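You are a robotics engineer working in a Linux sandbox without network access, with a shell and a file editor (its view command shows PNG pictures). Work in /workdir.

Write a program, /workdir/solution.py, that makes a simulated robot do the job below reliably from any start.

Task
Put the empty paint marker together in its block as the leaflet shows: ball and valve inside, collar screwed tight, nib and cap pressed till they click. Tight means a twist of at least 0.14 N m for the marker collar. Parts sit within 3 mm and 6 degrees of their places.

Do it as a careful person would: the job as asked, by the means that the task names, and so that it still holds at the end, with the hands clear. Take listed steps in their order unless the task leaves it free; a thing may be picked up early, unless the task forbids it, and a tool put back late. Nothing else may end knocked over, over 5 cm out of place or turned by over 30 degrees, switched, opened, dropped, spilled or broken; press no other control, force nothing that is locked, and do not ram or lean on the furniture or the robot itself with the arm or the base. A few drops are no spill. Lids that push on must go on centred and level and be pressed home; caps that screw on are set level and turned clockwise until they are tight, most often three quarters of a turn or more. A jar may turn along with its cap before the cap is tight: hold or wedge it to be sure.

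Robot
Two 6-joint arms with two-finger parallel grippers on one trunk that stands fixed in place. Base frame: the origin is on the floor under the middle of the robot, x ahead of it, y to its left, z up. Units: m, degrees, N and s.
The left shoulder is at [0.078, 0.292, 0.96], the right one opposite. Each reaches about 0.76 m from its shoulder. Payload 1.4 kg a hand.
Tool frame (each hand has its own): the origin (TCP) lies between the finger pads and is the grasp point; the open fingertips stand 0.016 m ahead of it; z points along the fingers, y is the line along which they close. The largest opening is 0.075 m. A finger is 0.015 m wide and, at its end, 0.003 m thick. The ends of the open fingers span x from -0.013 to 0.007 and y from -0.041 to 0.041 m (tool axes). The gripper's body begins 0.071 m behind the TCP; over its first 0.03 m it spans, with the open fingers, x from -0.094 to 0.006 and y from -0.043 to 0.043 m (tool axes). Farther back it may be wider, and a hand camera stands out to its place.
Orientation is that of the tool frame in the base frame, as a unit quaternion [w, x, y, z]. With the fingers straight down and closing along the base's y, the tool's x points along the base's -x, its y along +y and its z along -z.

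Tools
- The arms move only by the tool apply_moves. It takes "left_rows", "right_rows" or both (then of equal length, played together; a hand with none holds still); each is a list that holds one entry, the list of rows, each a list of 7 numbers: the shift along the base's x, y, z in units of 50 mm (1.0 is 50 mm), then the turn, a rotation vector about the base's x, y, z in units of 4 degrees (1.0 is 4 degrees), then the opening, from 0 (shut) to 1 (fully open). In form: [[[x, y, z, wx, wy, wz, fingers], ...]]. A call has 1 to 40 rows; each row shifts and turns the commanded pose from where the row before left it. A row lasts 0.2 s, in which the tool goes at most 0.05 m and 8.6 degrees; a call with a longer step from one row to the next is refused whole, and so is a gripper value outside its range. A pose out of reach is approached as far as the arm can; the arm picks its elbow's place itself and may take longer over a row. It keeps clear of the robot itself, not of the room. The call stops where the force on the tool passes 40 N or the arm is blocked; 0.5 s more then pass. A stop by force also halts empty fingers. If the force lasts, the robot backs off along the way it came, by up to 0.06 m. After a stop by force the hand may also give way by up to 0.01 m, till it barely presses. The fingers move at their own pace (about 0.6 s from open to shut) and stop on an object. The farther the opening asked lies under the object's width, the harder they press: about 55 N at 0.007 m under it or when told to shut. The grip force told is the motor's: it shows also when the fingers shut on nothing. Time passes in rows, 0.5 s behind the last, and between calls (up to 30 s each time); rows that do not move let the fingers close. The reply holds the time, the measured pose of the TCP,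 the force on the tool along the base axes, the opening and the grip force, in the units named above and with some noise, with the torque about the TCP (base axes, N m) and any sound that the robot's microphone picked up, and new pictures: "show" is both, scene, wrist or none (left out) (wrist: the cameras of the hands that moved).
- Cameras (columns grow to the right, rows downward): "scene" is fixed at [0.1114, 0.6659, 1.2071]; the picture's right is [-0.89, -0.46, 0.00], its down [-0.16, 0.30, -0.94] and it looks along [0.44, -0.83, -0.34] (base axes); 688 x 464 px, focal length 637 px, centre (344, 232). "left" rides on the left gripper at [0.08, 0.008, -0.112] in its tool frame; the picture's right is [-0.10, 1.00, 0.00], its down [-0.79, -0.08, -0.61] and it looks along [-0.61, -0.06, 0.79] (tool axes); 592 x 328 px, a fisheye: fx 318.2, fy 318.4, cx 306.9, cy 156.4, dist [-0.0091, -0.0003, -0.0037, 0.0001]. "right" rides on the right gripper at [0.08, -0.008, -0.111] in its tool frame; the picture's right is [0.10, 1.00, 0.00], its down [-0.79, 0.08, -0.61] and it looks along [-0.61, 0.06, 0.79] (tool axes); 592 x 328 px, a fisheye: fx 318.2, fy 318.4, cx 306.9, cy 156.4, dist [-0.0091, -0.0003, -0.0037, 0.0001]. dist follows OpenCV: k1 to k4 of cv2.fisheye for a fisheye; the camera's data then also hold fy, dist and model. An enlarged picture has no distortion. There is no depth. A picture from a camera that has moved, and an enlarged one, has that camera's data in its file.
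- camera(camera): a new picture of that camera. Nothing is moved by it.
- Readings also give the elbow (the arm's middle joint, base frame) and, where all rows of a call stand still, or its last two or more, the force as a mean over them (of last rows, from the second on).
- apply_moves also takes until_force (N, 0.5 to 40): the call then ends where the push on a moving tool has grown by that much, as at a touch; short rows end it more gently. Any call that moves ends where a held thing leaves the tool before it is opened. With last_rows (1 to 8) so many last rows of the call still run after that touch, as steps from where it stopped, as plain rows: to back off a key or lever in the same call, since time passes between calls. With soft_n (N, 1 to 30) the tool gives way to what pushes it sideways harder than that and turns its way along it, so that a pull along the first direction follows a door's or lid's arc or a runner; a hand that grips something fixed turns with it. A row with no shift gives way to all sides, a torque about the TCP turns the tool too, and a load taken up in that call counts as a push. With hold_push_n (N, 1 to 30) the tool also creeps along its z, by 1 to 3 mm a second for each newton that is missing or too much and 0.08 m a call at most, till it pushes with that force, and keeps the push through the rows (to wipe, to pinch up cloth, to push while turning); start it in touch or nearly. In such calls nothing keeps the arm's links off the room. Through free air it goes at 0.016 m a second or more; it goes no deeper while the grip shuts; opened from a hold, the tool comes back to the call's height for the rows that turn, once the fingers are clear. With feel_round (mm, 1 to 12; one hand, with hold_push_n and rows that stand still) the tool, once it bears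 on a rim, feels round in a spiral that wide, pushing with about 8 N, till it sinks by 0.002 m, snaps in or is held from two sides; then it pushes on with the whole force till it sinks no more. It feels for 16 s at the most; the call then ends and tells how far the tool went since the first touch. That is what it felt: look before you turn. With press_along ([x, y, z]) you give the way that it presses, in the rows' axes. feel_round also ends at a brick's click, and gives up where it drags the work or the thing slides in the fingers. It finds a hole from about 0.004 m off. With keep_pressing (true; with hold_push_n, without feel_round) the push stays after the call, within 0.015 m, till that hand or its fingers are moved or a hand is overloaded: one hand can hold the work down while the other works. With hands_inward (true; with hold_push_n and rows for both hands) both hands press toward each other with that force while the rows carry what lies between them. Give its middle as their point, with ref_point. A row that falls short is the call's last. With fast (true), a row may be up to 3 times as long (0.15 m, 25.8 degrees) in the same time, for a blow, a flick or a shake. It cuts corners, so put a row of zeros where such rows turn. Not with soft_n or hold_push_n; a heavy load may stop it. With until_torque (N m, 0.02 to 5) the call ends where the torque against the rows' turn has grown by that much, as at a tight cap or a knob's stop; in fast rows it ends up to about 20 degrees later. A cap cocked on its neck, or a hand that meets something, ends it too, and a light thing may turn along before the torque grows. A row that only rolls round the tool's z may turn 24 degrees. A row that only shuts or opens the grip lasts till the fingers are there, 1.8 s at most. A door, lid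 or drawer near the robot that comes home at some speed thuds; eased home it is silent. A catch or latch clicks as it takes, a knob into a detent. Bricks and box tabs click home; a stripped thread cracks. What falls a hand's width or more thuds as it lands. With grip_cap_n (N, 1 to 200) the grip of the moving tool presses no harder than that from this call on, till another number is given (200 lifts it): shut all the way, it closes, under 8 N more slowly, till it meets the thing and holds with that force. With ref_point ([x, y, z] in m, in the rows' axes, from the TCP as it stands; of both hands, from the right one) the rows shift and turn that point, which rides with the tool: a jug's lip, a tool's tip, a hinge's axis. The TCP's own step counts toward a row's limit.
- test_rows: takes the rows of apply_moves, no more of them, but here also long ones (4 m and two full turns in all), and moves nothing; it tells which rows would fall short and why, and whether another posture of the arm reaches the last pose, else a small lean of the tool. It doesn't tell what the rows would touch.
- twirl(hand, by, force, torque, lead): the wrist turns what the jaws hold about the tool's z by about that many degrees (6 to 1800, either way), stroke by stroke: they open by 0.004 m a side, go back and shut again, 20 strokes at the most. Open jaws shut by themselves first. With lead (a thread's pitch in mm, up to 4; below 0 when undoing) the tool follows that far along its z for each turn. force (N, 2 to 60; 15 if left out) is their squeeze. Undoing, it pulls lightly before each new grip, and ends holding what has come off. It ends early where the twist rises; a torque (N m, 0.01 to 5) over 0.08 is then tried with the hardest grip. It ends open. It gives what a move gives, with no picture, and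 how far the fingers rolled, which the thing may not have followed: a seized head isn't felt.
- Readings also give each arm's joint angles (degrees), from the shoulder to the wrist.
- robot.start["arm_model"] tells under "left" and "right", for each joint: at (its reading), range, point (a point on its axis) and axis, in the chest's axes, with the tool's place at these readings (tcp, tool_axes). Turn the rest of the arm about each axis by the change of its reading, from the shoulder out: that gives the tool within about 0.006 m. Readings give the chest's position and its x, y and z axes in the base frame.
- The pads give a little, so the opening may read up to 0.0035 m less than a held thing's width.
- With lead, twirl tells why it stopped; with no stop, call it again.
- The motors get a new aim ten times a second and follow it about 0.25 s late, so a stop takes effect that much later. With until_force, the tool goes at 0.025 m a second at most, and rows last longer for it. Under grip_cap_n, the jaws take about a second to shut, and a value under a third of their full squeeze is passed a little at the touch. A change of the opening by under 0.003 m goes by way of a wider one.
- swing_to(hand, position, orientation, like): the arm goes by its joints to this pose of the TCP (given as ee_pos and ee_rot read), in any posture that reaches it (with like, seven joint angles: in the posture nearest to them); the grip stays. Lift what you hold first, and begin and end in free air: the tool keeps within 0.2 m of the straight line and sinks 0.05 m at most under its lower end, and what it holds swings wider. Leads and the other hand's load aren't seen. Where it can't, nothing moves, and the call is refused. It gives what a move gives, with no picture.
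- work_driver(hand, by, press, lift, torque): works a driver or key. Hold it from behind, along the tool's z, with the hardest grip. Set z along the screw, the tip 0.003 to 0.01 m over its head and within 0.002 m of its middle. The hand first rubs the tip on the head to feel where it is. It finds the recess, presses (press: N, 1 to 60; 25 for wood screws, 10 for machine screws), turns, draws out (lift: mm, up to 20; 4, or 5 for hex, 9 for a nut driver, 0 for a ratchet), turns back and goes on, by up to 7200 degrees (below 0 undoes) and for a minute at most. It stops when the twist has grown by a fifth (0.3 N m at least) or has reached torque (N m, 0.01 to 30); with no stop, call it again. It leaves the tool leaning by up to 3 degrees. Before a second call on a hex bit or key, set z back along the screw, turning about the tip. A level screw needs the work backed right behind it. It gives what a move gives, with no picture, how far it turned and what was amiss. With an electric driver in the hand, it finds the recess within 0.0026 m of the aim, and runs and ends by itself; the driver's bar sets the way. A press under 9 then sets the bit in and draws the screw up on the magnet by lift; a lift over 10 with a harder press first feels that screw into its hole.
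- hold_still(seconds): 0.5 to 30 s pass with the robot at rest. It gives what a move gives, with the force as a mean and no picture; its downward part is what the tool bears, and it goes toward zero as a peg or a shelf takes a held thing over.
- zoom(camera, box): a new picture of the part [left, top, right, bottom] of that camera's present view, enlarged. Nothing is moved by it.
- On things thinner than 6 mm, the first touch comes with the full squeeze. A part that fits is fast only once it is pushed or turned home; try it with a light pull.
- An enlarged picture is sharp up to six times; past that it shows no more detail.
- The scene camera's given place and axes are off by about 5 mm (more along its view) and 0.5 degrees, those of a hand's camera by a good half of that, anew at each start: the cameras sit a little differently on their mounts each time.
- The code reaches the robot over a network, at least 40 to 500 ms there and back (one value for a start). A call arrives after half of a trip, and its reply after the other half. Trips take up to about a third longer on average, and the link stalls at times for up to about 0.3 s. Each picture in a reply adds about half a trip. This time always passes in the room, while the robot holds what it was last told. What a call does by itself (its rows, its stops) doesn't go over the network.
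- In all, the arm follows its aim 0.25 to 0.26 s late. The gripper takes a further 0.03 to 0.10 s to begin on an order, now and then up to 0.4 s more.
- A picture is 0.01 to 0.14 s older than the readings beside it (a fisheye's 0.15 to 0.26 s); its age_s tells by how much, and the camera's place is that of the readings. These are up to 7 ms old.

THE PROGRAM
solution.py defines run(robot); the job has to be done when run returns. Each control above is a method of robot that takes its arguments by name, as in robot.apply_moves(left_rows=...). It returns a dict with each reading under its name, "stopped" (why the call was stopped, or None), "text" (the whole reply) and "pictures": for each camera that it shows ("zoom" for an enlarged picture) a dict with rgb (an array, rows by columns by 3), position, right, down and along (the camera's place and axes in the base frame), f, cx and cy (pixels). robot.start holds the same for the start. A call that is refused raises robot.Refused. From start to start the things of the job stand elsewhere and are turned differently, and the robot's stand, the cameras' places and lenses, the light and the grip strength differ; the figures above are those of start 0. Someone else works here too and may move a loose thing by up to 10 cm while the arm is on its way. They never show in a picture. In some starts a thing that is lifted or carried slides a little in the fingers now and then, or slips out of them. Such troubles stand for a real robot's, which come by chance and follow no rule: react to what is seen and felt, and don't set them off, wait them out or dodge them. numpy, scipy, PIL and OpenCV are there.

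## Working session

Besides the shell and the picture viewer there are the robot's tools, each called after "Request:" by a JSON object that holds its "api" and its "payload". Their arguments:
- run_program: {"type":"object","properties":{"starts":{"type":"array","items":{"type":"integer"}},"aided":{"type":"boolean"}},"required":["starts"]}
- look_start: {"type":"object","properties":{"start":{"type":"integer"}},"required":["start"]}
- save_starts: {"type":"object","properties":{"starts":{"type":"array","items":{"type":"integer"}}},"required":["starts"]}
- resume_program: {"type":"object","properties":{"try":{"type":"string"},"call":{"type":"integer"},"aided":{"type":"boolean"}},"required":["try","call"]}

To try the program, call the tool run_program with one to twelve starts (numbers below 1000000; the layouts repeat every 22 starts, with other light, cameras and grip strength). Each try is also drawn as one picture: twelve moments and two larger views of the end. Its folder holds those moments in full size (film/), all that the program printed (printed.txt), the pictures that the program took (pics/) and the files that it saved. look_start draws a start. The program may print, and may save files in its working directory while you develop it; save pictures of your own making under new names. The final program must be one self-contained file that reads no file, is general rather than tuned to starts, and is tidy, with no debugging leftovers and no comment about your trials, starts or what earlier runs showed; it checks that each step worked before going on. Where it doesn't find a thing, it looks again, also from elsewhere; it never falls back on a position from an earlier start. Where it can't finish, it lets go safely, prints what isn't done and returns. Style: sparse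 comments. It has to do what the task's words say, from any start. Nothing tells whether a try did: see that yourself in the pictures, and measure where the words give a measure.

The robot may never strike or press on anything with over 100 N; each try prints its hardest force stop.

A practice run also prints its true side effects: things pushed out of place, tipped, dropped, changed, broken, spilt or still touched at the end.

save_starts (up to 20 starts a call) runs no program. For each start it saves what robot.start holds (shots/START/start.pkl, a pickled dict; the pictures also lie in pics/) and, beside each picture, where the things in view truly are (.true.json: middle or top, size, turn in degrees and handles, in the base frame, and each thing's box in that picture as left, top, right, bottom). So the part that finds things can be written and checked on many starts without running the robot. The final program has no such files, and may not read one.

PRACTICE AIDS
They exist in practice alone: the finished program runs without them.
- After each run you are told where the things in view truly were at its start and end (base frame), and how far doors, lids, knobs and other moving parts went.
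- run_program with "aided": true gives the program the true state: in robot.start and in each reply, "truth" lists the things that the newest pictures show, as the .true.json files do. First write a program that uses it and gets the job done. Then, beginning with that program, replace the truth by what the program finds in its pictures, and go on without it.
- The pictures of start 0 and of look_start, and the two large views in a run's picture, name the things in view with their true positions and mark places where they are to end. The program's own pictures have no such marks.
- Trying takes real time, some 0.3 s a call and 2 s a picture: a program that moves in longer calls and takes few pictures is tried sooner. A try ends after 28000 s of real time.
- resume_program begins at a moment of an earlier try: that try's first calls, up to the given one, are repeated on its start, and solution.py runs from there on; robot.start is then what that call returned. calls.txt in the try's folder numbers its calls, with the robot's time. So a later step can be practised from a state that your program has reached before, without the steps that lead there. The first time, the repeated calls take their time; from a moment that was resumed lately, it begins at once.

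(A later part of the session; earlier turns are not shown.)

```bash
cd /workdir && cat dev/bench.py
```

```text
# ---------------------------------------------------------------- the bench: looking and moving about

HOME = np.array([-8, 5, 80, 70, 90, 0]) * DEG
BERTH = np.array([0.02, 0.058, 0.035])
UNSEEN_FLOOR = 0.905


def tool_axes(azimuth, tilt):
    """Fingers down, then raised by tilt toward the azimuth, the camera underneath."""
    return rot(azimuth * UP) @ rot([0, math.pi - tilt, 0])


def bearing(v):
    return math.atan2(v[1], v[0])


def wrap(angle, period=2 * math.pi):
    return (angle + period / 2) % period - period / 2


def spacing(a, b):
    """The least distance between two sets of spheres, told up to 0.04 m."""
    for _ in range(2):
        low, high = (b[:, :3] - b[:, 3:]).min(0), (b[:, :3] + b[:, 3:]).max(0)
        a, b = b, a[np.maximum(low - a[:, :3], a[:, :3] - high).max(1) - a[:, 3] < 0.04]
        if not len(b):
            return 0.04
    return min(0.04, (cdist(a[:, :3], b[:, :3]) - a[:, 3:] - b[:, 3]).min())


class Bench:
    def __init__(self, robot):
        self.robot = robot
        self.lenses = robot.start['pictures']
        self.arms = left, right = Arm(robot, 'left'), Arm(robot, 'right')
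        left.mate, right.mate = right, left
        self.scene = camera_pose(robot.start['pictures']['scene'])
        self.scene_doubt, self.scene_known = np.eye(6) * 1e-4, False
        self.table = self.board = self.barrel = self.leaflet = None
        self.places, self.fitted = {}, {}

    def base(self, part):
        return self.barrel @ self.fitted[part.base] if part.base else self.barrel

    def bodies(self, without=()):
        fixed = [(BOARD, self.board), (BARREL, self.barrel), (LEAFLET, self.leaflet)]
        parts = [*self.places.items()] + [(part, self.barrel @ T) for part, T in self.fitted.items()]
        loose = [(part.shape, T) for part, T in parts if part not in without]
        return [(shape, T) for shape, T in fixed + loose if T is not None and shape not in without]

    def obstacles(self, arm, without=(), partner=True):
        """A function that tells how far an arm's spheres stay from things, from the surfaces and from the other arm."""
        solids = []
        for shape, T in self.bodies(without) + [(STAND, np.eye(4))]:
            berth = {STAND: 0.012, LEAFLET: 0.002}.get(shape, 0.0)
            for k, (points, planes) in enumerate(zip(shape.pieces, shape.planes)):
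                points, normals = apply(T, points), planes[:, :3] @ T[:3, :3].T
                slab = int(shape is BOARD and k == 0)
                margin = np.array([0.0015, 0.0015, 0]) * slab
                offsets = planes[:, 3] - normals @ T[:3, 3] - np.abs(planes[:, :3]) @ margin
                solids.append((points.min(0) - margin, points.max(0) + margin, normals.T, offsets, berth, slab))
        low, high = (np.array([s[i] for s in solids]) for i in (0, 1))
        mate = arm.mate
        theirs = mate.spheres(mate.q, mate.opening, mate.load)
        floor = UNSEEN_FLOOR if self.leaflet is None else self.table

        def clearance(spheres):
            p, r = spheres[:, :3], spheres[:, 3]
            least = np.array([0.04, min(0.06, (p[:, 2] - r).min() - floor), 0.1])
            boxes = np.maximum(low - p[:, None], p[:, None] - high).max(-1) - r[:, None]
            for (_, _, normals, offsets, berth, k), box in zip(solids, boxes.T):
                near = box < least[k] + berth
                if near.any():
                    inner = (p[near] @ normals + offsets).max(1) - r[near]
                    least[k] = min(least[k], np.maximum(inner, box[near]).min() - berth)
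            if partner:
                least[2] = spacing(spheres, theirs)
            return least
        return clearance

    def route(self, arm, goal, opening):
        """Joint waypoints of a way to a posture that keeps its distance from everything, or None."""
        clearance = self.obstacles(arm)
        ends = [(q, clearance(arm.spheres(q, opening, arm.load))) for q in (arm.q, goal)]
        slack = min(0.0, arm.slack(arm.q), arm.slack(goal)) - 1e-6

        def clear(q):
            need = np.min([BERTH] + [room + 0.03 * np.abs(q - end).max() for end, room in ends], 0)
            need -= 0.1 * np.abs(need) + 0.001
            return arm.slack(q) > slack and (clearance(arm.spheres(q, opening, arm.load)) > need).all()

        def stretch(a, b):
            steps = np.linspace(a, b, int(np.abs(a - b).max() / (2.5 * DEG)) + 2)
            n = sum(1 for _ in itertools.takewhile(clear, steps[1:]))
            return steps[n], n == len(steps) - 1

        def hints():
            yield from (goal, arm.q)
            for lift, back in ((0.04, 0), (0, 0.05), (0.08, 0.03), (0.03, 0.1), (0.15, 0.05)):
                for q, _ in ends:
                    T = arm.pose(q)
                    yield arm.reach(shifted(T, lift * UP - back * T[:3, 2]))
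            rng = np.random.default_rng(1)
            for _ in range(120):
                yield rng.dirichlet([0.5] * 3) @ [arm.q, goal, HOME] + rng.normal(size=6) * [12, 12, 18, 20, 20, 20] * DEG
                for tree in trees:
                    yield tree[rng.integers(len(tree))][-1] + rng.normal(size=6) * rng.integers(2, size=6) * 25 * DEG

        trees = [[arm.q]], [[goal]]
        for i, q in enumerate(hints()):
            if q is None:
                continue
            for tree in (trees[i % 2], trees[1 - i % 2]):
                branch = min(tree, key=lambda way: np.abs(way[-1] - q).sum())
                q, joined = stretch(branch[-1], q)
                tree.append(branch + [q])
            if joined:
                way, short = trees[0][-1] + trees[1][-1][-2::-1], []
                while len(way) > 1:
                    way = way[next(k for k in range(len(way) - 1, 0, -1) if k == 1 or stretch(way[0], way[k])[1]):]
                    short.append(way[0])
                return short
        return None

    def travel(self, arm, goal, opening=None):
        opening = arm.opening if opening is None or arm.load else opening
        way = self.route(arm, goal, max(opening, arm.opening))
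        if way is None:
            arm.shunned.append(goal)
            raise Trouble(f'no clear way for the {arm.name} arm')
        if not arm.load:
            arm.jaw = opening
        path = []
        for a, b in zip([arm.q] + way, way):
            span = max(np.abs(b - a).max() / (5 * DEG), math.dist(arm.pose(a)[:3, 3], arm.pose(b)[:3, 3]) / 0.022)
            if span > 0.01:
                path += [a + (b - a) * (1 - math.cos(t)) / 2 for t in np.linspace(0, math.pi, int(span) + 3)[1:]]
        if path:
            arm.follow(path)

    def go(self, arm, T, opening=None):
        if arm.reach(T, 0.0) is None:
            raise Trouble(f'the {arm.name} arm cannot reach its goal')
        self.travel(arm, arm.joints(T), opening)

    def park(self, *arms):
        away = [arm for arm in arms if np.abs(arm.q - HOME).max() > 3 * DEG]
        if len(away) > 1 and not self.route(away[0], HOME, away[0].opening):
            away.reverse()
        for arm in away:
            self.travel(arm, HOME)

    def hidden(self, eye, target, without):
        """The share of a point's surroundings that other things hide from an eye."""
        spots = target + np.vstack([np.eye(3), -np.eye(3)[:2]]) * 0.012
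        return np.any([shape.hides(apply(inv(T), eye), apply(inv(T), spots), -0.001)
                       for shape, T in self.bodies(without) + [(STAND, np.eye(4))]], 0).mean()

    def vantages(self, arm, target, distance, pitch, azimuth, without):
        """Postures from which a hand's camera sees a point past its fingertips, the best first."""
        radial = bearing(target - arm.kin.point[0])
        wanted = radial if azimuth is None else azimuth
        options = []
        pitches, aim = (np.arange(15, 86, 10) * DEG, 21 * DEG) if pitch else ([0.0], 14 * DEG)
        for turn, p, d in itertools.product(np.arange(-120, 121, 15) * DEG, pitches, distance + np.array([0, 0.04, 0.09])):
            R = tool_axes(radial + turn, p - aim)
            T = frame(R, target - R @ (arm.mount[:3, 3] + d * np.array([-math.sin(aim), 0, math.cos(aim)])))
            q = arm.reach(T, 5 * DEG)
            if q is not None:
                cost = (wrap(radial + turn - wanted) / 0.7) ** 2 + ((p - pitch) / 0.35) ** 2 + (d - distance) / 0.06
                options.append((cost, len(options), q, T))
        clearance = self.obstacles(arm)
        scored = [(cost + 8 * self.hidden(apply(T, arm.mount[:3, 3]), target, without), i, q)
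                  for cost, i, q, T in sorted(options)[:60] if (clearance(arm.spheres(q, 0.0)) > BERTH).all()]
        return [q for _, _, q in sorted(scored)]

    def go_look(self, arm, target, distance, pitch, azimuth=None, without=()):
        for q in self.vantages(arm, target, distance, pitch, azimuth, without)[:4]:
            if self.route(arm, q, arm.opening):
                self.travel(arm, q, 0.0)
                return True
        return False

    def screens(self, own):
        out = [(STAND, np.eye(4), 0.01)]
        for arm in self.arms:
            out.append((hand_shape(round(arm.opening / MM)), arm.pose(), 0.0012 if arm is own else 0.002))
            if arm is not own:
                links = arm.spheres(arm.q, 0.0)
                shape = Shape()
                for ends in ((0, 3), (3, 8), (8, 9), (-1, -1), (-2, -7)):
                    shape.solid(np.vstack([links[i, :3] + links[i, 3] * BEADS for i in ends]) / MM)
                out.append((shape, np.eye(4), 0.0))
        return out

    def picture(self, arm, target=None, size=0.05, side=0):
        """An enlarged picture round a point or of one side, by a hand's camera or (arm None) the scene camera."""
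        name, C = (arm.name, arm.pose() @ arm.mount) if arm else ('scene', self.scene)
        lens = self.lenses[name]
        limit = np.array(lens['rgb'].shape[1::-1], float)
        middle, half = limit / 2 * (1 + side), limit[1] / 2
        if target is not None:
            local = apply(inv(C), target)
            off = math.hypot(*local[:2]) + 1e-9
            spread = math.atan2(off, local[2]) / off if arm else 1 / local[2]
            middle = np.array([lens['cx'], lens['cy']]) + lens['f'] * spread * local[:2]
            half = np.clip(lens['f'] * math.atan(size / np.linalg.norm(local)), limit[0] / 14, half)
        middle = np.clip(middle, half, limit - half)
        reply = self.robot.zoom(camera=name, box=[float(b) for b in (*(middle - half), *(middle + half))])
        self.arms[0].heard += str(reply.get('heard', ''))
        return View(reply['pictures']['zoom'], C, self.screens(arm))

    def overview(self):
        return View(self.robot.camera(camera='scene')['pictures']['scene'], self.scene, self.screens(None))

    def register(self, arm, view):
        """Fits a picture's camera pose to the board, and learns the arm's true pose from it."""
        C, H, S = arm.camera_model() if arm else (self.scene, None, self.scene_doubt)
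        view.pose = C
        ray = C[:3, :3] @ unit(np.r_[view.size / 2 - view.centre, view.f])
        lever = np.c_[np.eye(3), np.cross(np.eye(3), ray * (C[2, 3] - self.table) / max(-ray[2], 0.4)).T]
        spread = math.sqrt(np.linalg.eigvalsh(lever @ S @ lever.T)[-1]) + 0.0004
        fits = []
        for wide in (3, 6, 10):
            fits.append(fit_edges([(view, BOARD, lambda x: C @ inv(nudge(C, x)) @ self.board)], S, wide * spread,
                                  self.bodies(), 2 + (wide * spread > 0.005)))
            if fits[-1].support[0] > 0.75 or fits[-1].counts[0] < 60:
                break
        fit = max(fits, key=mean_support)
        trace('registered', arm, view, fit)
        if mean_support(fit) < 0.52:
            return False
        view.pose = nudge(C, fit.x)
        if arm:
            arm.correct(H, S, fit.x, fit.info)
        else:
            self.scene, self.scene_known = view.pose, True
            self.scene_doubt = np.linalg.inv(np.linalg.inv(S) + fit.info) + np.eye(6) * 1e-8
        return True

    def anchor(self, arm, view):
        """Registers a picture whose pose is only roughly known."""
        seen, support = locate_board(view, self.board[2, 3] + np.arange(-0.03, 0.031, 0.015), bearing(self.board[:3, 0]))
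        if support < 0.6 or math.dist(seen[:3, 3], self.board[:3, 3]) > (0.12 if arm else 0.06):
            return False
        true = self.board @ inv(seen) @ view.pose
        if arm:
            arm.doubt = np.diag(arm.BIAS ** 2)
            for _ in range(2):
                C, H, S = arm.camera_model()
                arm.correct(H, S, gap(C, true), np.zeros((6, 6)))
        else:
            self.scene, self.scene_doubt, self.scene_known = true, np.eye(6) * 1e-4, False
        return self.register(arm, view)

    def look(self, arm, target=None, size=0.05):
        view = self.picture(arm, target, size)
        view.known = self.register(arm, view)
        return view

    def set_board(self, seen):
        self.board = level(*seen[:3, 3], bearing(seen[:3, 0]))
        self.barrel, self.table = self.board.copy(), seen[2, 3] - 0.018

    def find_fingers(self, arm):
        """Finds where the camera sits on the hand, from the fingers at three openings."""
        shots = []
        for opening in (75, 30, 10):
            arm.grip(opening * MM)
            view = self.picture(arm, apply(arm.pose(), (-0.01, 0, 0)), 0.06)
            view.pose, view.screens = arm.mount, []
            shots.append((view, finger_edges(opening)))
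        for start in [np.zeros(3), *BEADS * 0.006]:
            T = frame(None, start)
            for reach in (0.012, 0.004, 0.001):
                fit = fit_edges([(*shot, functools.partial(nudge, T)) for shot in shots], [0.005] * 3 + [0.002] * 3, reach)
                T = nudge(T, fit.x)
            if mean_support(fit) > 0.68:
                arm.mount = inv(T) @ arm.mount
                return True
        return False
```

```bash
cd /workdir && cat dev/vis.py dev/shapes.py dev/find.py
```

```text
# ---------------------------------------------------------------- shapes and pictures

def half_spaces(points):
    planes = ConvexHull(points).equations
    return planes[np.unique(planes.round(5), axis=0, return_index=True)[1]]


def corners(lo, hi):
    return np.array(list(itertools.product(*zip(lo, hi))), float)


def circle(r, z, n=20, x=0.0, y=0.0):
    a = np.arange(n) * 2 * math.pi / n
    return np.c_[x + r * np.cos(a), y + r * np.sin(a), np.full(n, z)]


class Shape:
    """Convex pieces plus the edges that they show in a picture. Built in mm, kept in m."""

    def __init__(self):
        self.pieces, self.planes, self.lines, self.rings, self.flanks = [], [], [], [], []
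        self.radius = None

    def solid(self, points, creases=False):
        points = np.asarray(points, float) * MM
        planes = half_spaces(points)
        self.pieces.append(points)
        self.planes.append(planes)
        if creases:
            on = np.abs(points @ planes[:, :3].T + planes[:, 3]) < 2e-5
            for i, j in itertools.combinations(range(len(points)), 2):
                if (on[i] & on[j]).sum() >= 2:
                    self.lines.append(points[[i, j]])
        return self

    def box(self, lo, hi, creases=True):
        return self.solid(corners(lo, hi), creases)

    def path(self, *points):
        points = np.array(points, float) * MM
        self.lines += [points[i:i + 2] for i in range(len(points) - 1)]
        return self

    def oblong(self, x, y, z, dx, dy):
        return self.path(*[(x + i * dx / 2, y + j * dy / 2, z) for i, j in ((1, 1), (1, -1), (-1, -1), (-1, 1), (1, 1))])

    def ring(self, r, z, x=0.0, y=0.0):
        self.rings.append(np.array([r, z, x, y]) * MM)
        return self

    def lathe(self, *profile, rings=(0, -1)):
        self.solid(np.vstack([circle(r, z) for r, z in profile]))
        self.flanks += [np.array(a + b) * MM for a, b in zip(profile, profile[1:])]
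        for i in rings:
            self.ring(*profile[i])
        return self

    def sphere(self, r):
        self.radius = r * MM
        return self.solid(np.vstack([circle(r * math.cos(a), r + r * math.sin(a), 10) for a in np.linspace(-1.4, 1.4, 7)]))

    def points(self):
        return np.vstack(self.pieces)

    def contour(self, eye, step):
        """Points on the edges as seen from eye, their tangents and the number of the edge of each."""
        lines, runs = list(self.lines), []
        far, bearing = math.hypot(eye[0], eye[1]), math.atan2(eye[1], eye[0])
        for r0, z0, r1, z1 in self.flanks:
            c = (r0 + (r1 - r0) * (eye[2] - z0) / (z1 - z0)) / (far + 1e-9)
            if abs(c) < 1:
                for a in (bearing + math.acos(c), bearing - math.acos(c)):
                    lines.append(np.array([[r * math.cos(a), r * math.sin(a), z] for r, z in ((r0, z0), (r1, z1))]))
        for a, b in lines:
            length = math.dist(a, b)
            n = min(int(length / step + 0.4), 60)
            runs.append((a + (b - a) * ((np.arange(n) + 0.5) / max(n, 1))[:, None], np.tile((b - a) / length, (n, 1))))
        for r, z, x, y in self.rings:
            c = circle(1.0, 0.0, int(np.clip(2 * math.pi * r / step, 8, 90)))
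            runs.append((c * r + [x, y, z], c[:, [1, 0, 2]] * [-1, 1, 0]))
        if self.radius:
            ray = eye - self.radius * UP
            k = self.radius / np.linalg.norm(ray)
            ray = unit(ray)
            side = unit(np.cross(ray, [0.6, 0.8, -0.1]))
            c = circle(1.0, 0.0, int(np.clip(2 * math.pi * self.radius / step, 12, 60))) @ [side, np.cross(ray, side), ray]
            runs.append((self.radius * (UP + k * ray + math.sqrt(1 - k * k) * c), np.cross(ray, c)))
        ids = np.concatenate([np.full(len(p), i) for i, (p, _) in enumerate(runs)])
        return np.vstack([p for p, _ in runs]), np.vstack([t for _, t in runs]), ids

    def hides(self, eye, points, grow):
        hidden = np.zeros(len(points), bool)
        for planes in self.planes:
            start = planes[:, :3] @ eye + planes[:, 3] - grow
            rate = (points - eye) @ planes[:, :3].T
            t = -start / np.where(np.abs(rate) < 1e-12, 1e-12, rate)
            enter = np.where(rate < 0, t, 0.0).max(1, initial=0.0)
            hidden |= enter < np.where(rate >= 0, t, 1.0).min(1, initial=1.0)
        return hidden


class View:
    """An enlarged picture, its camera's pose and the parts of the robot that stand in it."""

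    def __init__(self, picture, pose, screens=()):
        self.rgb = picture['rgb']
        self.f, self.centre = picture['f'], np.array([picture['cx'], picture['cy']]) - 0.5
        self.size = np.array(self.rgb.shape[1::-1])
        self.soft = cv2.GaussianBlur(self.rgb.astype(np.float32), (0, 0), 0.8)
        self.pose = pose
        self.screens = [(shape, inv(pose) @ T, grow) for shape, T, grow in screens]

    def pixels(self, local):
        return local[..., :2] / np.maximum(local[..., 2:], 0.01) * self.f + self.centre

    def project(self, points):
        return self.pixels(apply(inv(self.pose), points))

    def scale(self, point):
        return self.f / max(apply(inv(self.pose), point)[2], 0.03)

    def inside(self, uv, margin=3):
        return ((uv > margin) & (uv < self.size - 1 - margin)).all(-1)

    def sample(self, image, uv):
        flat = np.float32(uv).reshape(-1, uv.shape[-2], 2)
        out = cv2.remap(image, flat, None, cv2.INTER_LINEAR, borderMode=cv2.BORDER_REPLICATE)
        return out.reshape(uv.shape[:-1] + image.shape[2:])

    def mask(self, bodies):
        """1 in the pixels that the bodies cover."""
        mask = np.zeros(self.size[::-1], np.float32)
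        for shape, T in bodies:
            for points in shape.pieces:
                local = apply(inv(self.pose) @ T, points)
                ahead = local[:, 2] > 0.02
                a, b = local[ahead, None], local[~ahead]
                cuts = a + (b - a) * (a[..., 2:] - 0.02) / (a[..., 2:] - b[:, 2:])
                if ahead.any():
                    uv = self.pixels(np.vstack([local[ahead], cuts.reshape(-1, 3)]))
                    cv2.fillConvexPoly(mask, cv2.convexHull(np.int32(uv.round())), 1)
        return mask

    def sees(self, points, bodies=()):
        seen = self.inside(self.project(points))
        screens = [(s, self.pose @ T, grow) for s, T, grow in self.screens]
        for shape, T, grow in screens + [(s, T, -0.00012) for s, T in bodies]:
            back = inv(T)
            seen[seen] = ~shape.hides(apply(back, self.pose[:3, 3]), apply(back, points[seen]), grow)
        return seen

    def outline(self, shape, T, others=(), step=7.0):
        """Visible edge points of a body (in its own frame), their pixels, normals and edge numbers."""
        points, tangents, ids = shape.contour(apply(inv(T), self.pose[:3, 3]), step / self.scale(T[:3, 3]))
        keep = self.sees(apply(T, points), [(shape, T)] + [b for b in others if b[0] is not shape])
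        points, tangents = points[keep], tangents[keep]
        uv = self.project(apply(T, points))
        along = unit(self.project(apply(T, points + 1e-4 * tangents)) - uv)
        return points, uv, along[:, ::-1] * [1, -1], ids[keep]

    def steps(self, uv, normals, reach):
        """Offsets and strengths of the clearest colour steps across each edge point."""
        s = np.arange(-reach - 2, reach + 3)
        line = uv[:, None] + normals[:, None] * s[:, None]
        along = normals[:, None, ::-1] * [1, -1]
        tone = sum(self.sample(self.soft, line + along * k) for k in (-3, -1.5, 0, 1.5, 3)) / 5
        g = np.sqrt(((tone[:, 2:] - tone[:, :-2]) ** 2).mean(-1)) / 2
        a, b, c = g[:, :-2], g[:, 1:-1], g[:, 2:]
        faint = 0.012 * (tone[:, 2:-2].mean(-1) + 45)
        nearby = cv2.dilate(g, np.ones((1, 9), np.uint8))[:, 1:-1]
        peak = np.where((b > a) & (b >= c) & (b > 0.3 * nearby), b * b / (b * b + faint ** 2), 0.0)
        peak *= self.inside(line[:, 2:-2], 1)
        offset = s[2:-2] + np.clip(0.5 * (a - c) / np.minimum(a - 2 * b + c, -1e-9), -0.5, 0.5)
        best = np.argsort(-peak, 1)[:, :5]
        return np.take_along_axis(offset, best, 1), np.take_along_axis(peak, best, 1) ** 2


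Fit = collections.namedtuple('Fit', 'x info support counts')


def fit_edges(terms, prior, reach, others=(), rounds=2, step=7.0):
    """Finds the parameters x that lay the edges on the pictures.

    terms: (view, shape, place), where place(x) is the body's pose; prior: spread of each parameter
    or their covariance; reach: how far (m) the edges may lie from where they are expected.
    """
    prior = np.asarray(prior, float)
    stiff = np.linalg.inv(prior) if prior.ndim == 2 else np.diag(prior ** -2.0)
    x, info = np.zeros(len(stiff)), np.zeros_like(stiff)
    support, counts = np.zeros(len(terms)), np.zeros(len(terms))
    for turn in range(rounds):
        rows = []
        for i, (view, shape, place) in enumerate(terms):
            T = place(x)
            mates = [(s, p(x)) for v, s, p in terms if v is view]
            points, uv, normals, ids = view.outline(shape, T, list(others) + mates, step)
            counts[i] = len(points)
            if len(points):
                span = int(np.clip(reach * view.scale(T[:3, 3]) / 3 ** turn, 3, 60))
                J = np.stack([((view.project(apply(place(x + d), points)) - uv) * normals).sum(1) / 1e-5
                              for d in np.eye(len(x)) * 1e-5], 1)
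                share = np.minimum(1.0, (8 / np.bincount(ids)[ids]) ** 0.5)
                rows.append((J, *view.steps(uv, normals, span), np.full(len(uv), span), share, np.full(len(uv), i)))
        if not rows:
            break
        J, offset, strength, span, share, term = map(np.concatenate, zip(*rows))
        dx = np.zeros(len(x))
        for k in np.r_[np.linspace(1, 0, 14), 0, 0]:
            sigma = (0.8 * (span / 1.6) ** k)[:, None]
            like = strength * np.exp(-0.5 * ((offset - (J @ dx)[:, None]) / sigma) ** 2)
            w = like / (like.sum(1, keepdims=True) + 0.15) * share[:, None] / sigma ** 2
            info = J.T @ (J * w.sum(1)[:, None])
            dx = np.linalg.solve(info + stiff, J.T @ (w * offset).sum(1) - stiff @ x)
        x = x + dx
        near = (np.sqrt(strength) * np.exp(-0.5 * ((offset - (J @ dx)[:, None]) / 1.3) ** 2)).max(1)
        support = np.bincount(term, near, len(terms)) / np.maximum(counts, 1)
    return Fit(x, info, support, counts)


BOARD = (Shape().box((-200, -65, -18), (200, 65, 0), False).oblong(0, 0, 0, 400, 130)
         .box((-26, -26, 0), (26, 26, 36), False).oblong(0, 0, 36, 51.9, 51.9)
         .box((-100, -32, 0), (-70, -8, 12), False).oblong(-85, -20, 12, 29.9, 23.9).oblong(-85, -20, 12, 16.3, 11.3)
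         .box((-174, 1, 0), (-146, 29, 8), False).oblong(-160, 15, 8, 27.9, 27.9).ring(7.7, 8, -160, 15)
         .solid(np.vstack([circle(8, z, 12, 85, -20) for z in (0, 1.4)])).ring(8.15, 1.4, 85, -20))
for _x, _y in itertools.product((-26, 26), repeat=2):
    BOARD.path((_x, _y, 2), (_x, _y, 35))
RING = Shape().solid(np.vstack([circle(8.5, z, 12, 85, -20) for z in (0, 1.4)]))
AROUND = Shape().box((-320, -190, -19), (320, 190, -18), False)
BARREL = (Shape().lathe((13, 36), (13, 46), (13, 81.9), (13, 89), rings=(1, 2))
          .lathe((9.6, 89), (9.6, 104), rings=(1,)))
STAND = (Shape().box((-60, -450, 800), (175, 450, 870), False)
         .solid(np.vstack([circle(35, z, 8, -20) for z in (870, 1380)])))
FINGER = ((16, -6, 2), (-9, -29, 6.5), (-36, -57, 18), (-51, -97, 24), (-68, -97, 24))


@functools.lru_cache(maxsize=None)
def hand_shape(opening):
    """The hand in its tool frame, at an opening in mm."""
    shape = Shape().box((-94, -43, -86), (6, 43, -66), False)
    shape.solid(np.vstack([circle(30, z, 10, -44) for z in (-86, -200)]))
    for side in (-1, 1):
        for levels in zip(FINGER, FINGER[1:]):
            shape.solid([(x, side * (opening / 2 + y), z)
                         for z, heel, thick in levels for x in (6, heel) for y in (0, thick)])
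    return shape


def finger_edges(opening):
    """The fingers' outline as the hand's own camera sees it, at an opening in mm."""
    shape = Shape()
    edges = (((6, 2.94, 14), (5.8, 6.76, -7)), ((6.2, 7.45, -12), (6, 20.5, -43)), ((-9, -0.4, 12), (-42.7, 1.5, -26)),
             ((4, 0, 16), (-4, 0, 16)))
    for side, edge in itertools.product((-1, 1), edges[:4 if opening > 20 else 2]):
        shape.path(*[(x, side * (opening / 2 + y), z) for x, y, z in edge])
    return shape


def leaflet_shape():
    """The stand in the frame of its printed face, with the sheet's edges and rules."""
    foot = np.array([(x, y, z) for x in (-210, 210) for y, z in ((-3, -5.2), (148.5, 257.2), (154, 255), (196, -5.2))])
    shape = Shape().solid(foot @ LEAN[:3, :3]).oblong(0, 148.5, 0, 420, 297).ring(45, 0, *DISC[:2] / MM)
    for x in (-101, 0, 101):
        shape.path((x, 9, 0), (x, 268, 0))
    return shape.path((-202, 138, 0), (202, 138, 0))


LEAN = frame(rot([60 * DEG, 0, 0]), (0, 0, 0.0052))
DISC = np.array([0.152, 0.064, 0.0])
LEAFLET = leaflet_shape()
BEADS = unit([p for p in itertools.product((-1, 0, 1), repeat=3) if np.abs(p).sum() in (1, 3)]) * 1.1


class Part:
    """A loose part: origin in its foot, z up as it sits in the marker. Figures in mm and degrees.

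    waist: where it is pinched; lean: its tilt when it lies; entry, seat: the height of its foot on its base as it
    enters and when home; depth: how far it is let down before the fingers open; rest: how high it may then stand.
    """

    def __init__(self, name, shape, waist, lean, entry, seat, depth, rest, leeway, hover=12, base=None):
        self.name, self.shape, self.base, self.lean = name, shape, base, lean * DEG
        self.length = shape.points[:, 2].max()
        self.middle = self.length / 2 * UP
        self.waist, self.entry, self.seat, self.hover = waist * MM, entry * MM, seat * MM, hover * MM
        self.depth, self.rest, self.leeway = depth * MM, rest * MM, leeway * MM


BALL = Part('ball', Shape().sphere(5.5), waist=5.5, lean=0, entry=106.5, seat=2, depth=0, rest=0, leeway=2)
VALVE = Part('valve', Shape().lathe((4.8, 0), (7.1, 4), (7.1, 22), rings=(0, 1)).lathe((9.6, 22), (9.6, 24))
             .lathe((6, 24), (6, 33), rings=(1,)).lathe((3.5, 33), (3.5, 34.5)),
             waist=23, lean=82, entry=104, seat=82, depth=12, rest=2, leeway=1.2)
COLLAR = Part('collar', Shape().lathe((13.1, 0), (13.5, 1), (13.5, 19), (13, 20.1), rings=(0, 2, 3)).ring(10.4, 0)
              .lathe((11.3, 20.1), (10.87, 45)),
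              waist=33, lean=95, entry=106, seat=91, depth=8, rest=9.5, leeway=1.2)
NIB = Part('nib', Shape().solid([(i * x, j * y, z) for x, y, z in ((6, 3.5, 0), (7.5, 5, 1.5), (7.5, 5, 31), (7.5, 3.6, 34))
                                 for i in (-1, 1) for j in (-1, 1)], creases=True),
           waist=29.5, lean=90, entry=45, seat=29.2, depth=11, rest=8, leeway=0.8, base=COLLAR)
CAP = Part('cap', Shape().lathe((13.8, 0), (13.72, 45.5), (12.6, 48)).ring(11.8, 0),
           waist=33, lean=90, entry=45, seat=20, depth=20, rest=8, leeway=0.8, hover=28, base=COLLAR)
PARTS = BALL, VALVE, COLLAR, NIB, CAP
SLOT = Shape().oblong(0, 0, 45, 15.8, 10.8)


# ---------------------------------------------------------------- finding the board and the leaflet

def hues(view):
    """Redness, yellowness and brightness of each pixel, against the grey that fills most of a picture."""
    log = np.log(view.soft + 12)
    red, yellow = log[..., 0] - log[..., 1], log[..., 1] - log[..., 2]
    bright = view.soft.mean(-1)
    grey = (np.abs(red) + np.abs(yellow) < 0.22) & (bright > 50)
    if grey.mean() > 0.03:
        red, yellow = red - np.median(red[grey]), yellow - np.median(yellow[grey])
    return red, yellow, bright


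def level(x, y, z, yaw):
    return frame(rot(yaw * UP), (x, y, z))


def lattice(half, step):
    steps = np.arange(-half, half + step / 2, step)
    return np.array([(x, y, 0) for x in steps for y in steps])


def refine(views, shape, T, prior, reaches, others=(), step=7.0):
    for reach in reaches:
        fit = fit_edges([(v, shape, functools.partial(nudge, T)) for v in views], prior, reach, others, step=step)
        T = nudge(T, fit.x)
    return T, fit


def mean_support(fit):
    return float(fit.support @ fit.counts / (fit.counts.sum() + 10))


def locate_board(view, heights, expected=None):
    """The board's pose as this view has it, and how well its edges agree."""
    red, yellow, bright = hues(view)
    wood = (red > 0.1) & (yellow > 0.22) & (red < yellow)
    vote = np.float32(wood) - np.float32((yellow < 0.15) & (bright > 55))
    cell, half = 0.006, 42
    grid = np.stack(np.meshgrid(np.arange(0, 1.0, cell), np.arange(-0.65, 0.65, cell), [0.0], indexing='ij'), -1)[:, :, 0]
    stamp = np.stack(np.meshgrid(*[np.arange(-half, half + 1) * cell] * 2, [0.0], indexing='ij'), -1)[:, :, 0]
    stamps = []
    for yaw in np.arange(0, 180, 3) * DEG:
        out = (np.abs(stamp @ rot(yaw * UP))[..., :2] - [0.205, 0.07]).max(-1)
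        stamps.append((yaw, np.float32(out < 0) - np.float32((out > 0) & (out < 0.04))))
    guesses = []
    for z in heights:
        uv = view.project(grid + (z - 0.009) * UP)
        plan = view.sample(vote, uv) * view.inside(uv)
        matches = [(cv2.minMaxLoc(cv2.matchTemplate(plan, s, cv2.TM_CCORR))[1::2], yaw) for yaw, s in stamps]
        (score, (j, i)), yaw = max(matches)
        guesses.append((score, *grid[i + half, j + half, :2], z, yaw))
    best = None, 0.0
    for _, x, y, z, yaw in sorted(guesses)[-3:]:
        for turn, slide in itertools.product((0, math.pi), (0, -0.02, 0.02)):
            if expected is not None and math.cos(yaw + turn - expected) < 0.9:
                continue
            T = level(x, y, z, yaw + turn) @ frame(None, (slide, 0, 0))
            T, fit = refine([view], BOARD, T, [0.02] * 3 + [0.04] * 3, (0.02, 0.008), [(BARREL, T)])
            if mean_support(fit) > best[1] and fit.counts[0] > 40:
                best = T, mean_support(fit)
    return best


def locate_leaflet(view, table, others):
    """The leaflet's pose, found from the orange disc on it, and how well its edges agree."""
    red, yellow, bright = hues(view)
    free = 1 - view.mask([(s, view.pose @ T) for s, T, _ in view.screens] + others)
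    orange = np.float32((red > 0.4) & (red > yellow))
    paper = np.float32(bright * (np.abs(yellow) < 0.12)) / 255
    maps = np.dstack([(orange - 0.5) * free, paper * free, free])
    across = np.linspace(-0.2, 0.2, 21)
    probes = (np.vstack([circle(r, 0, 12) for r in (0.02, 0.038)]) + DISC, circle(0.056, 0) + DISC,
              np.array([(x, y, 0) for x in across for y in (0.015, 0.04, 0.135, 0.2)]),
              np.array([(x, y, 0) for x in across for y in (-0.015, -0.035)]))
    _, _, stats, middles = cv2.connectedComponentsWithStats(np.uint8(orange))
    guesses = []
    for i in 1 + np.argsort(-stats[1:, cv2.CC_STAT_AREA])[:3]:
        ray = view.pose[:3, :3] @ np.r_[(middles[i] - view.centre) / view.f, 1]
        disc = view.pose[:3, 3] + ray * (table + apply(LEAN, DISC)[2] - view.pose[2, 3]) / min(ray[2], -0.05)
        discs = disc + lattice(0.06, 0.01)
        for yaw in np.arange(0, 360, 4) * DEG:
            R = rot(yaw * UP) @ LEAN[:3, :3]
            if R[:, 2] @ ray < 0:
                inner, outer, on, off = (view.sample(maps, view.project(discs[:, None] + (p - DISC) @ R.T)).mean(1)
                                         for p in probes)
                score = inner[:, 0] - outer[:, 0] + on[:, 1] / (on[:, 2] + 0.05) - off[:, 1] / (off[:, 2] + 0.05)
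                guesses.append((score.max(), yaw, frame(R, discs[score.argmax()] - R @ DISC)))
    best = None, 0.0
    for _, _, T in sorted(guesses, key=lambda g: -g[0])[:14]:
        T, fit = refine([view], LEAFLET, T, [0.02, 0.02, 0.001, 0.003, 0.003, 0.08], (0.02, 0.008), others)
        if mean_support(fit) > best[1] and fit.counts[0] > 60:
            best = T, mean_support(fit)
    return best
```

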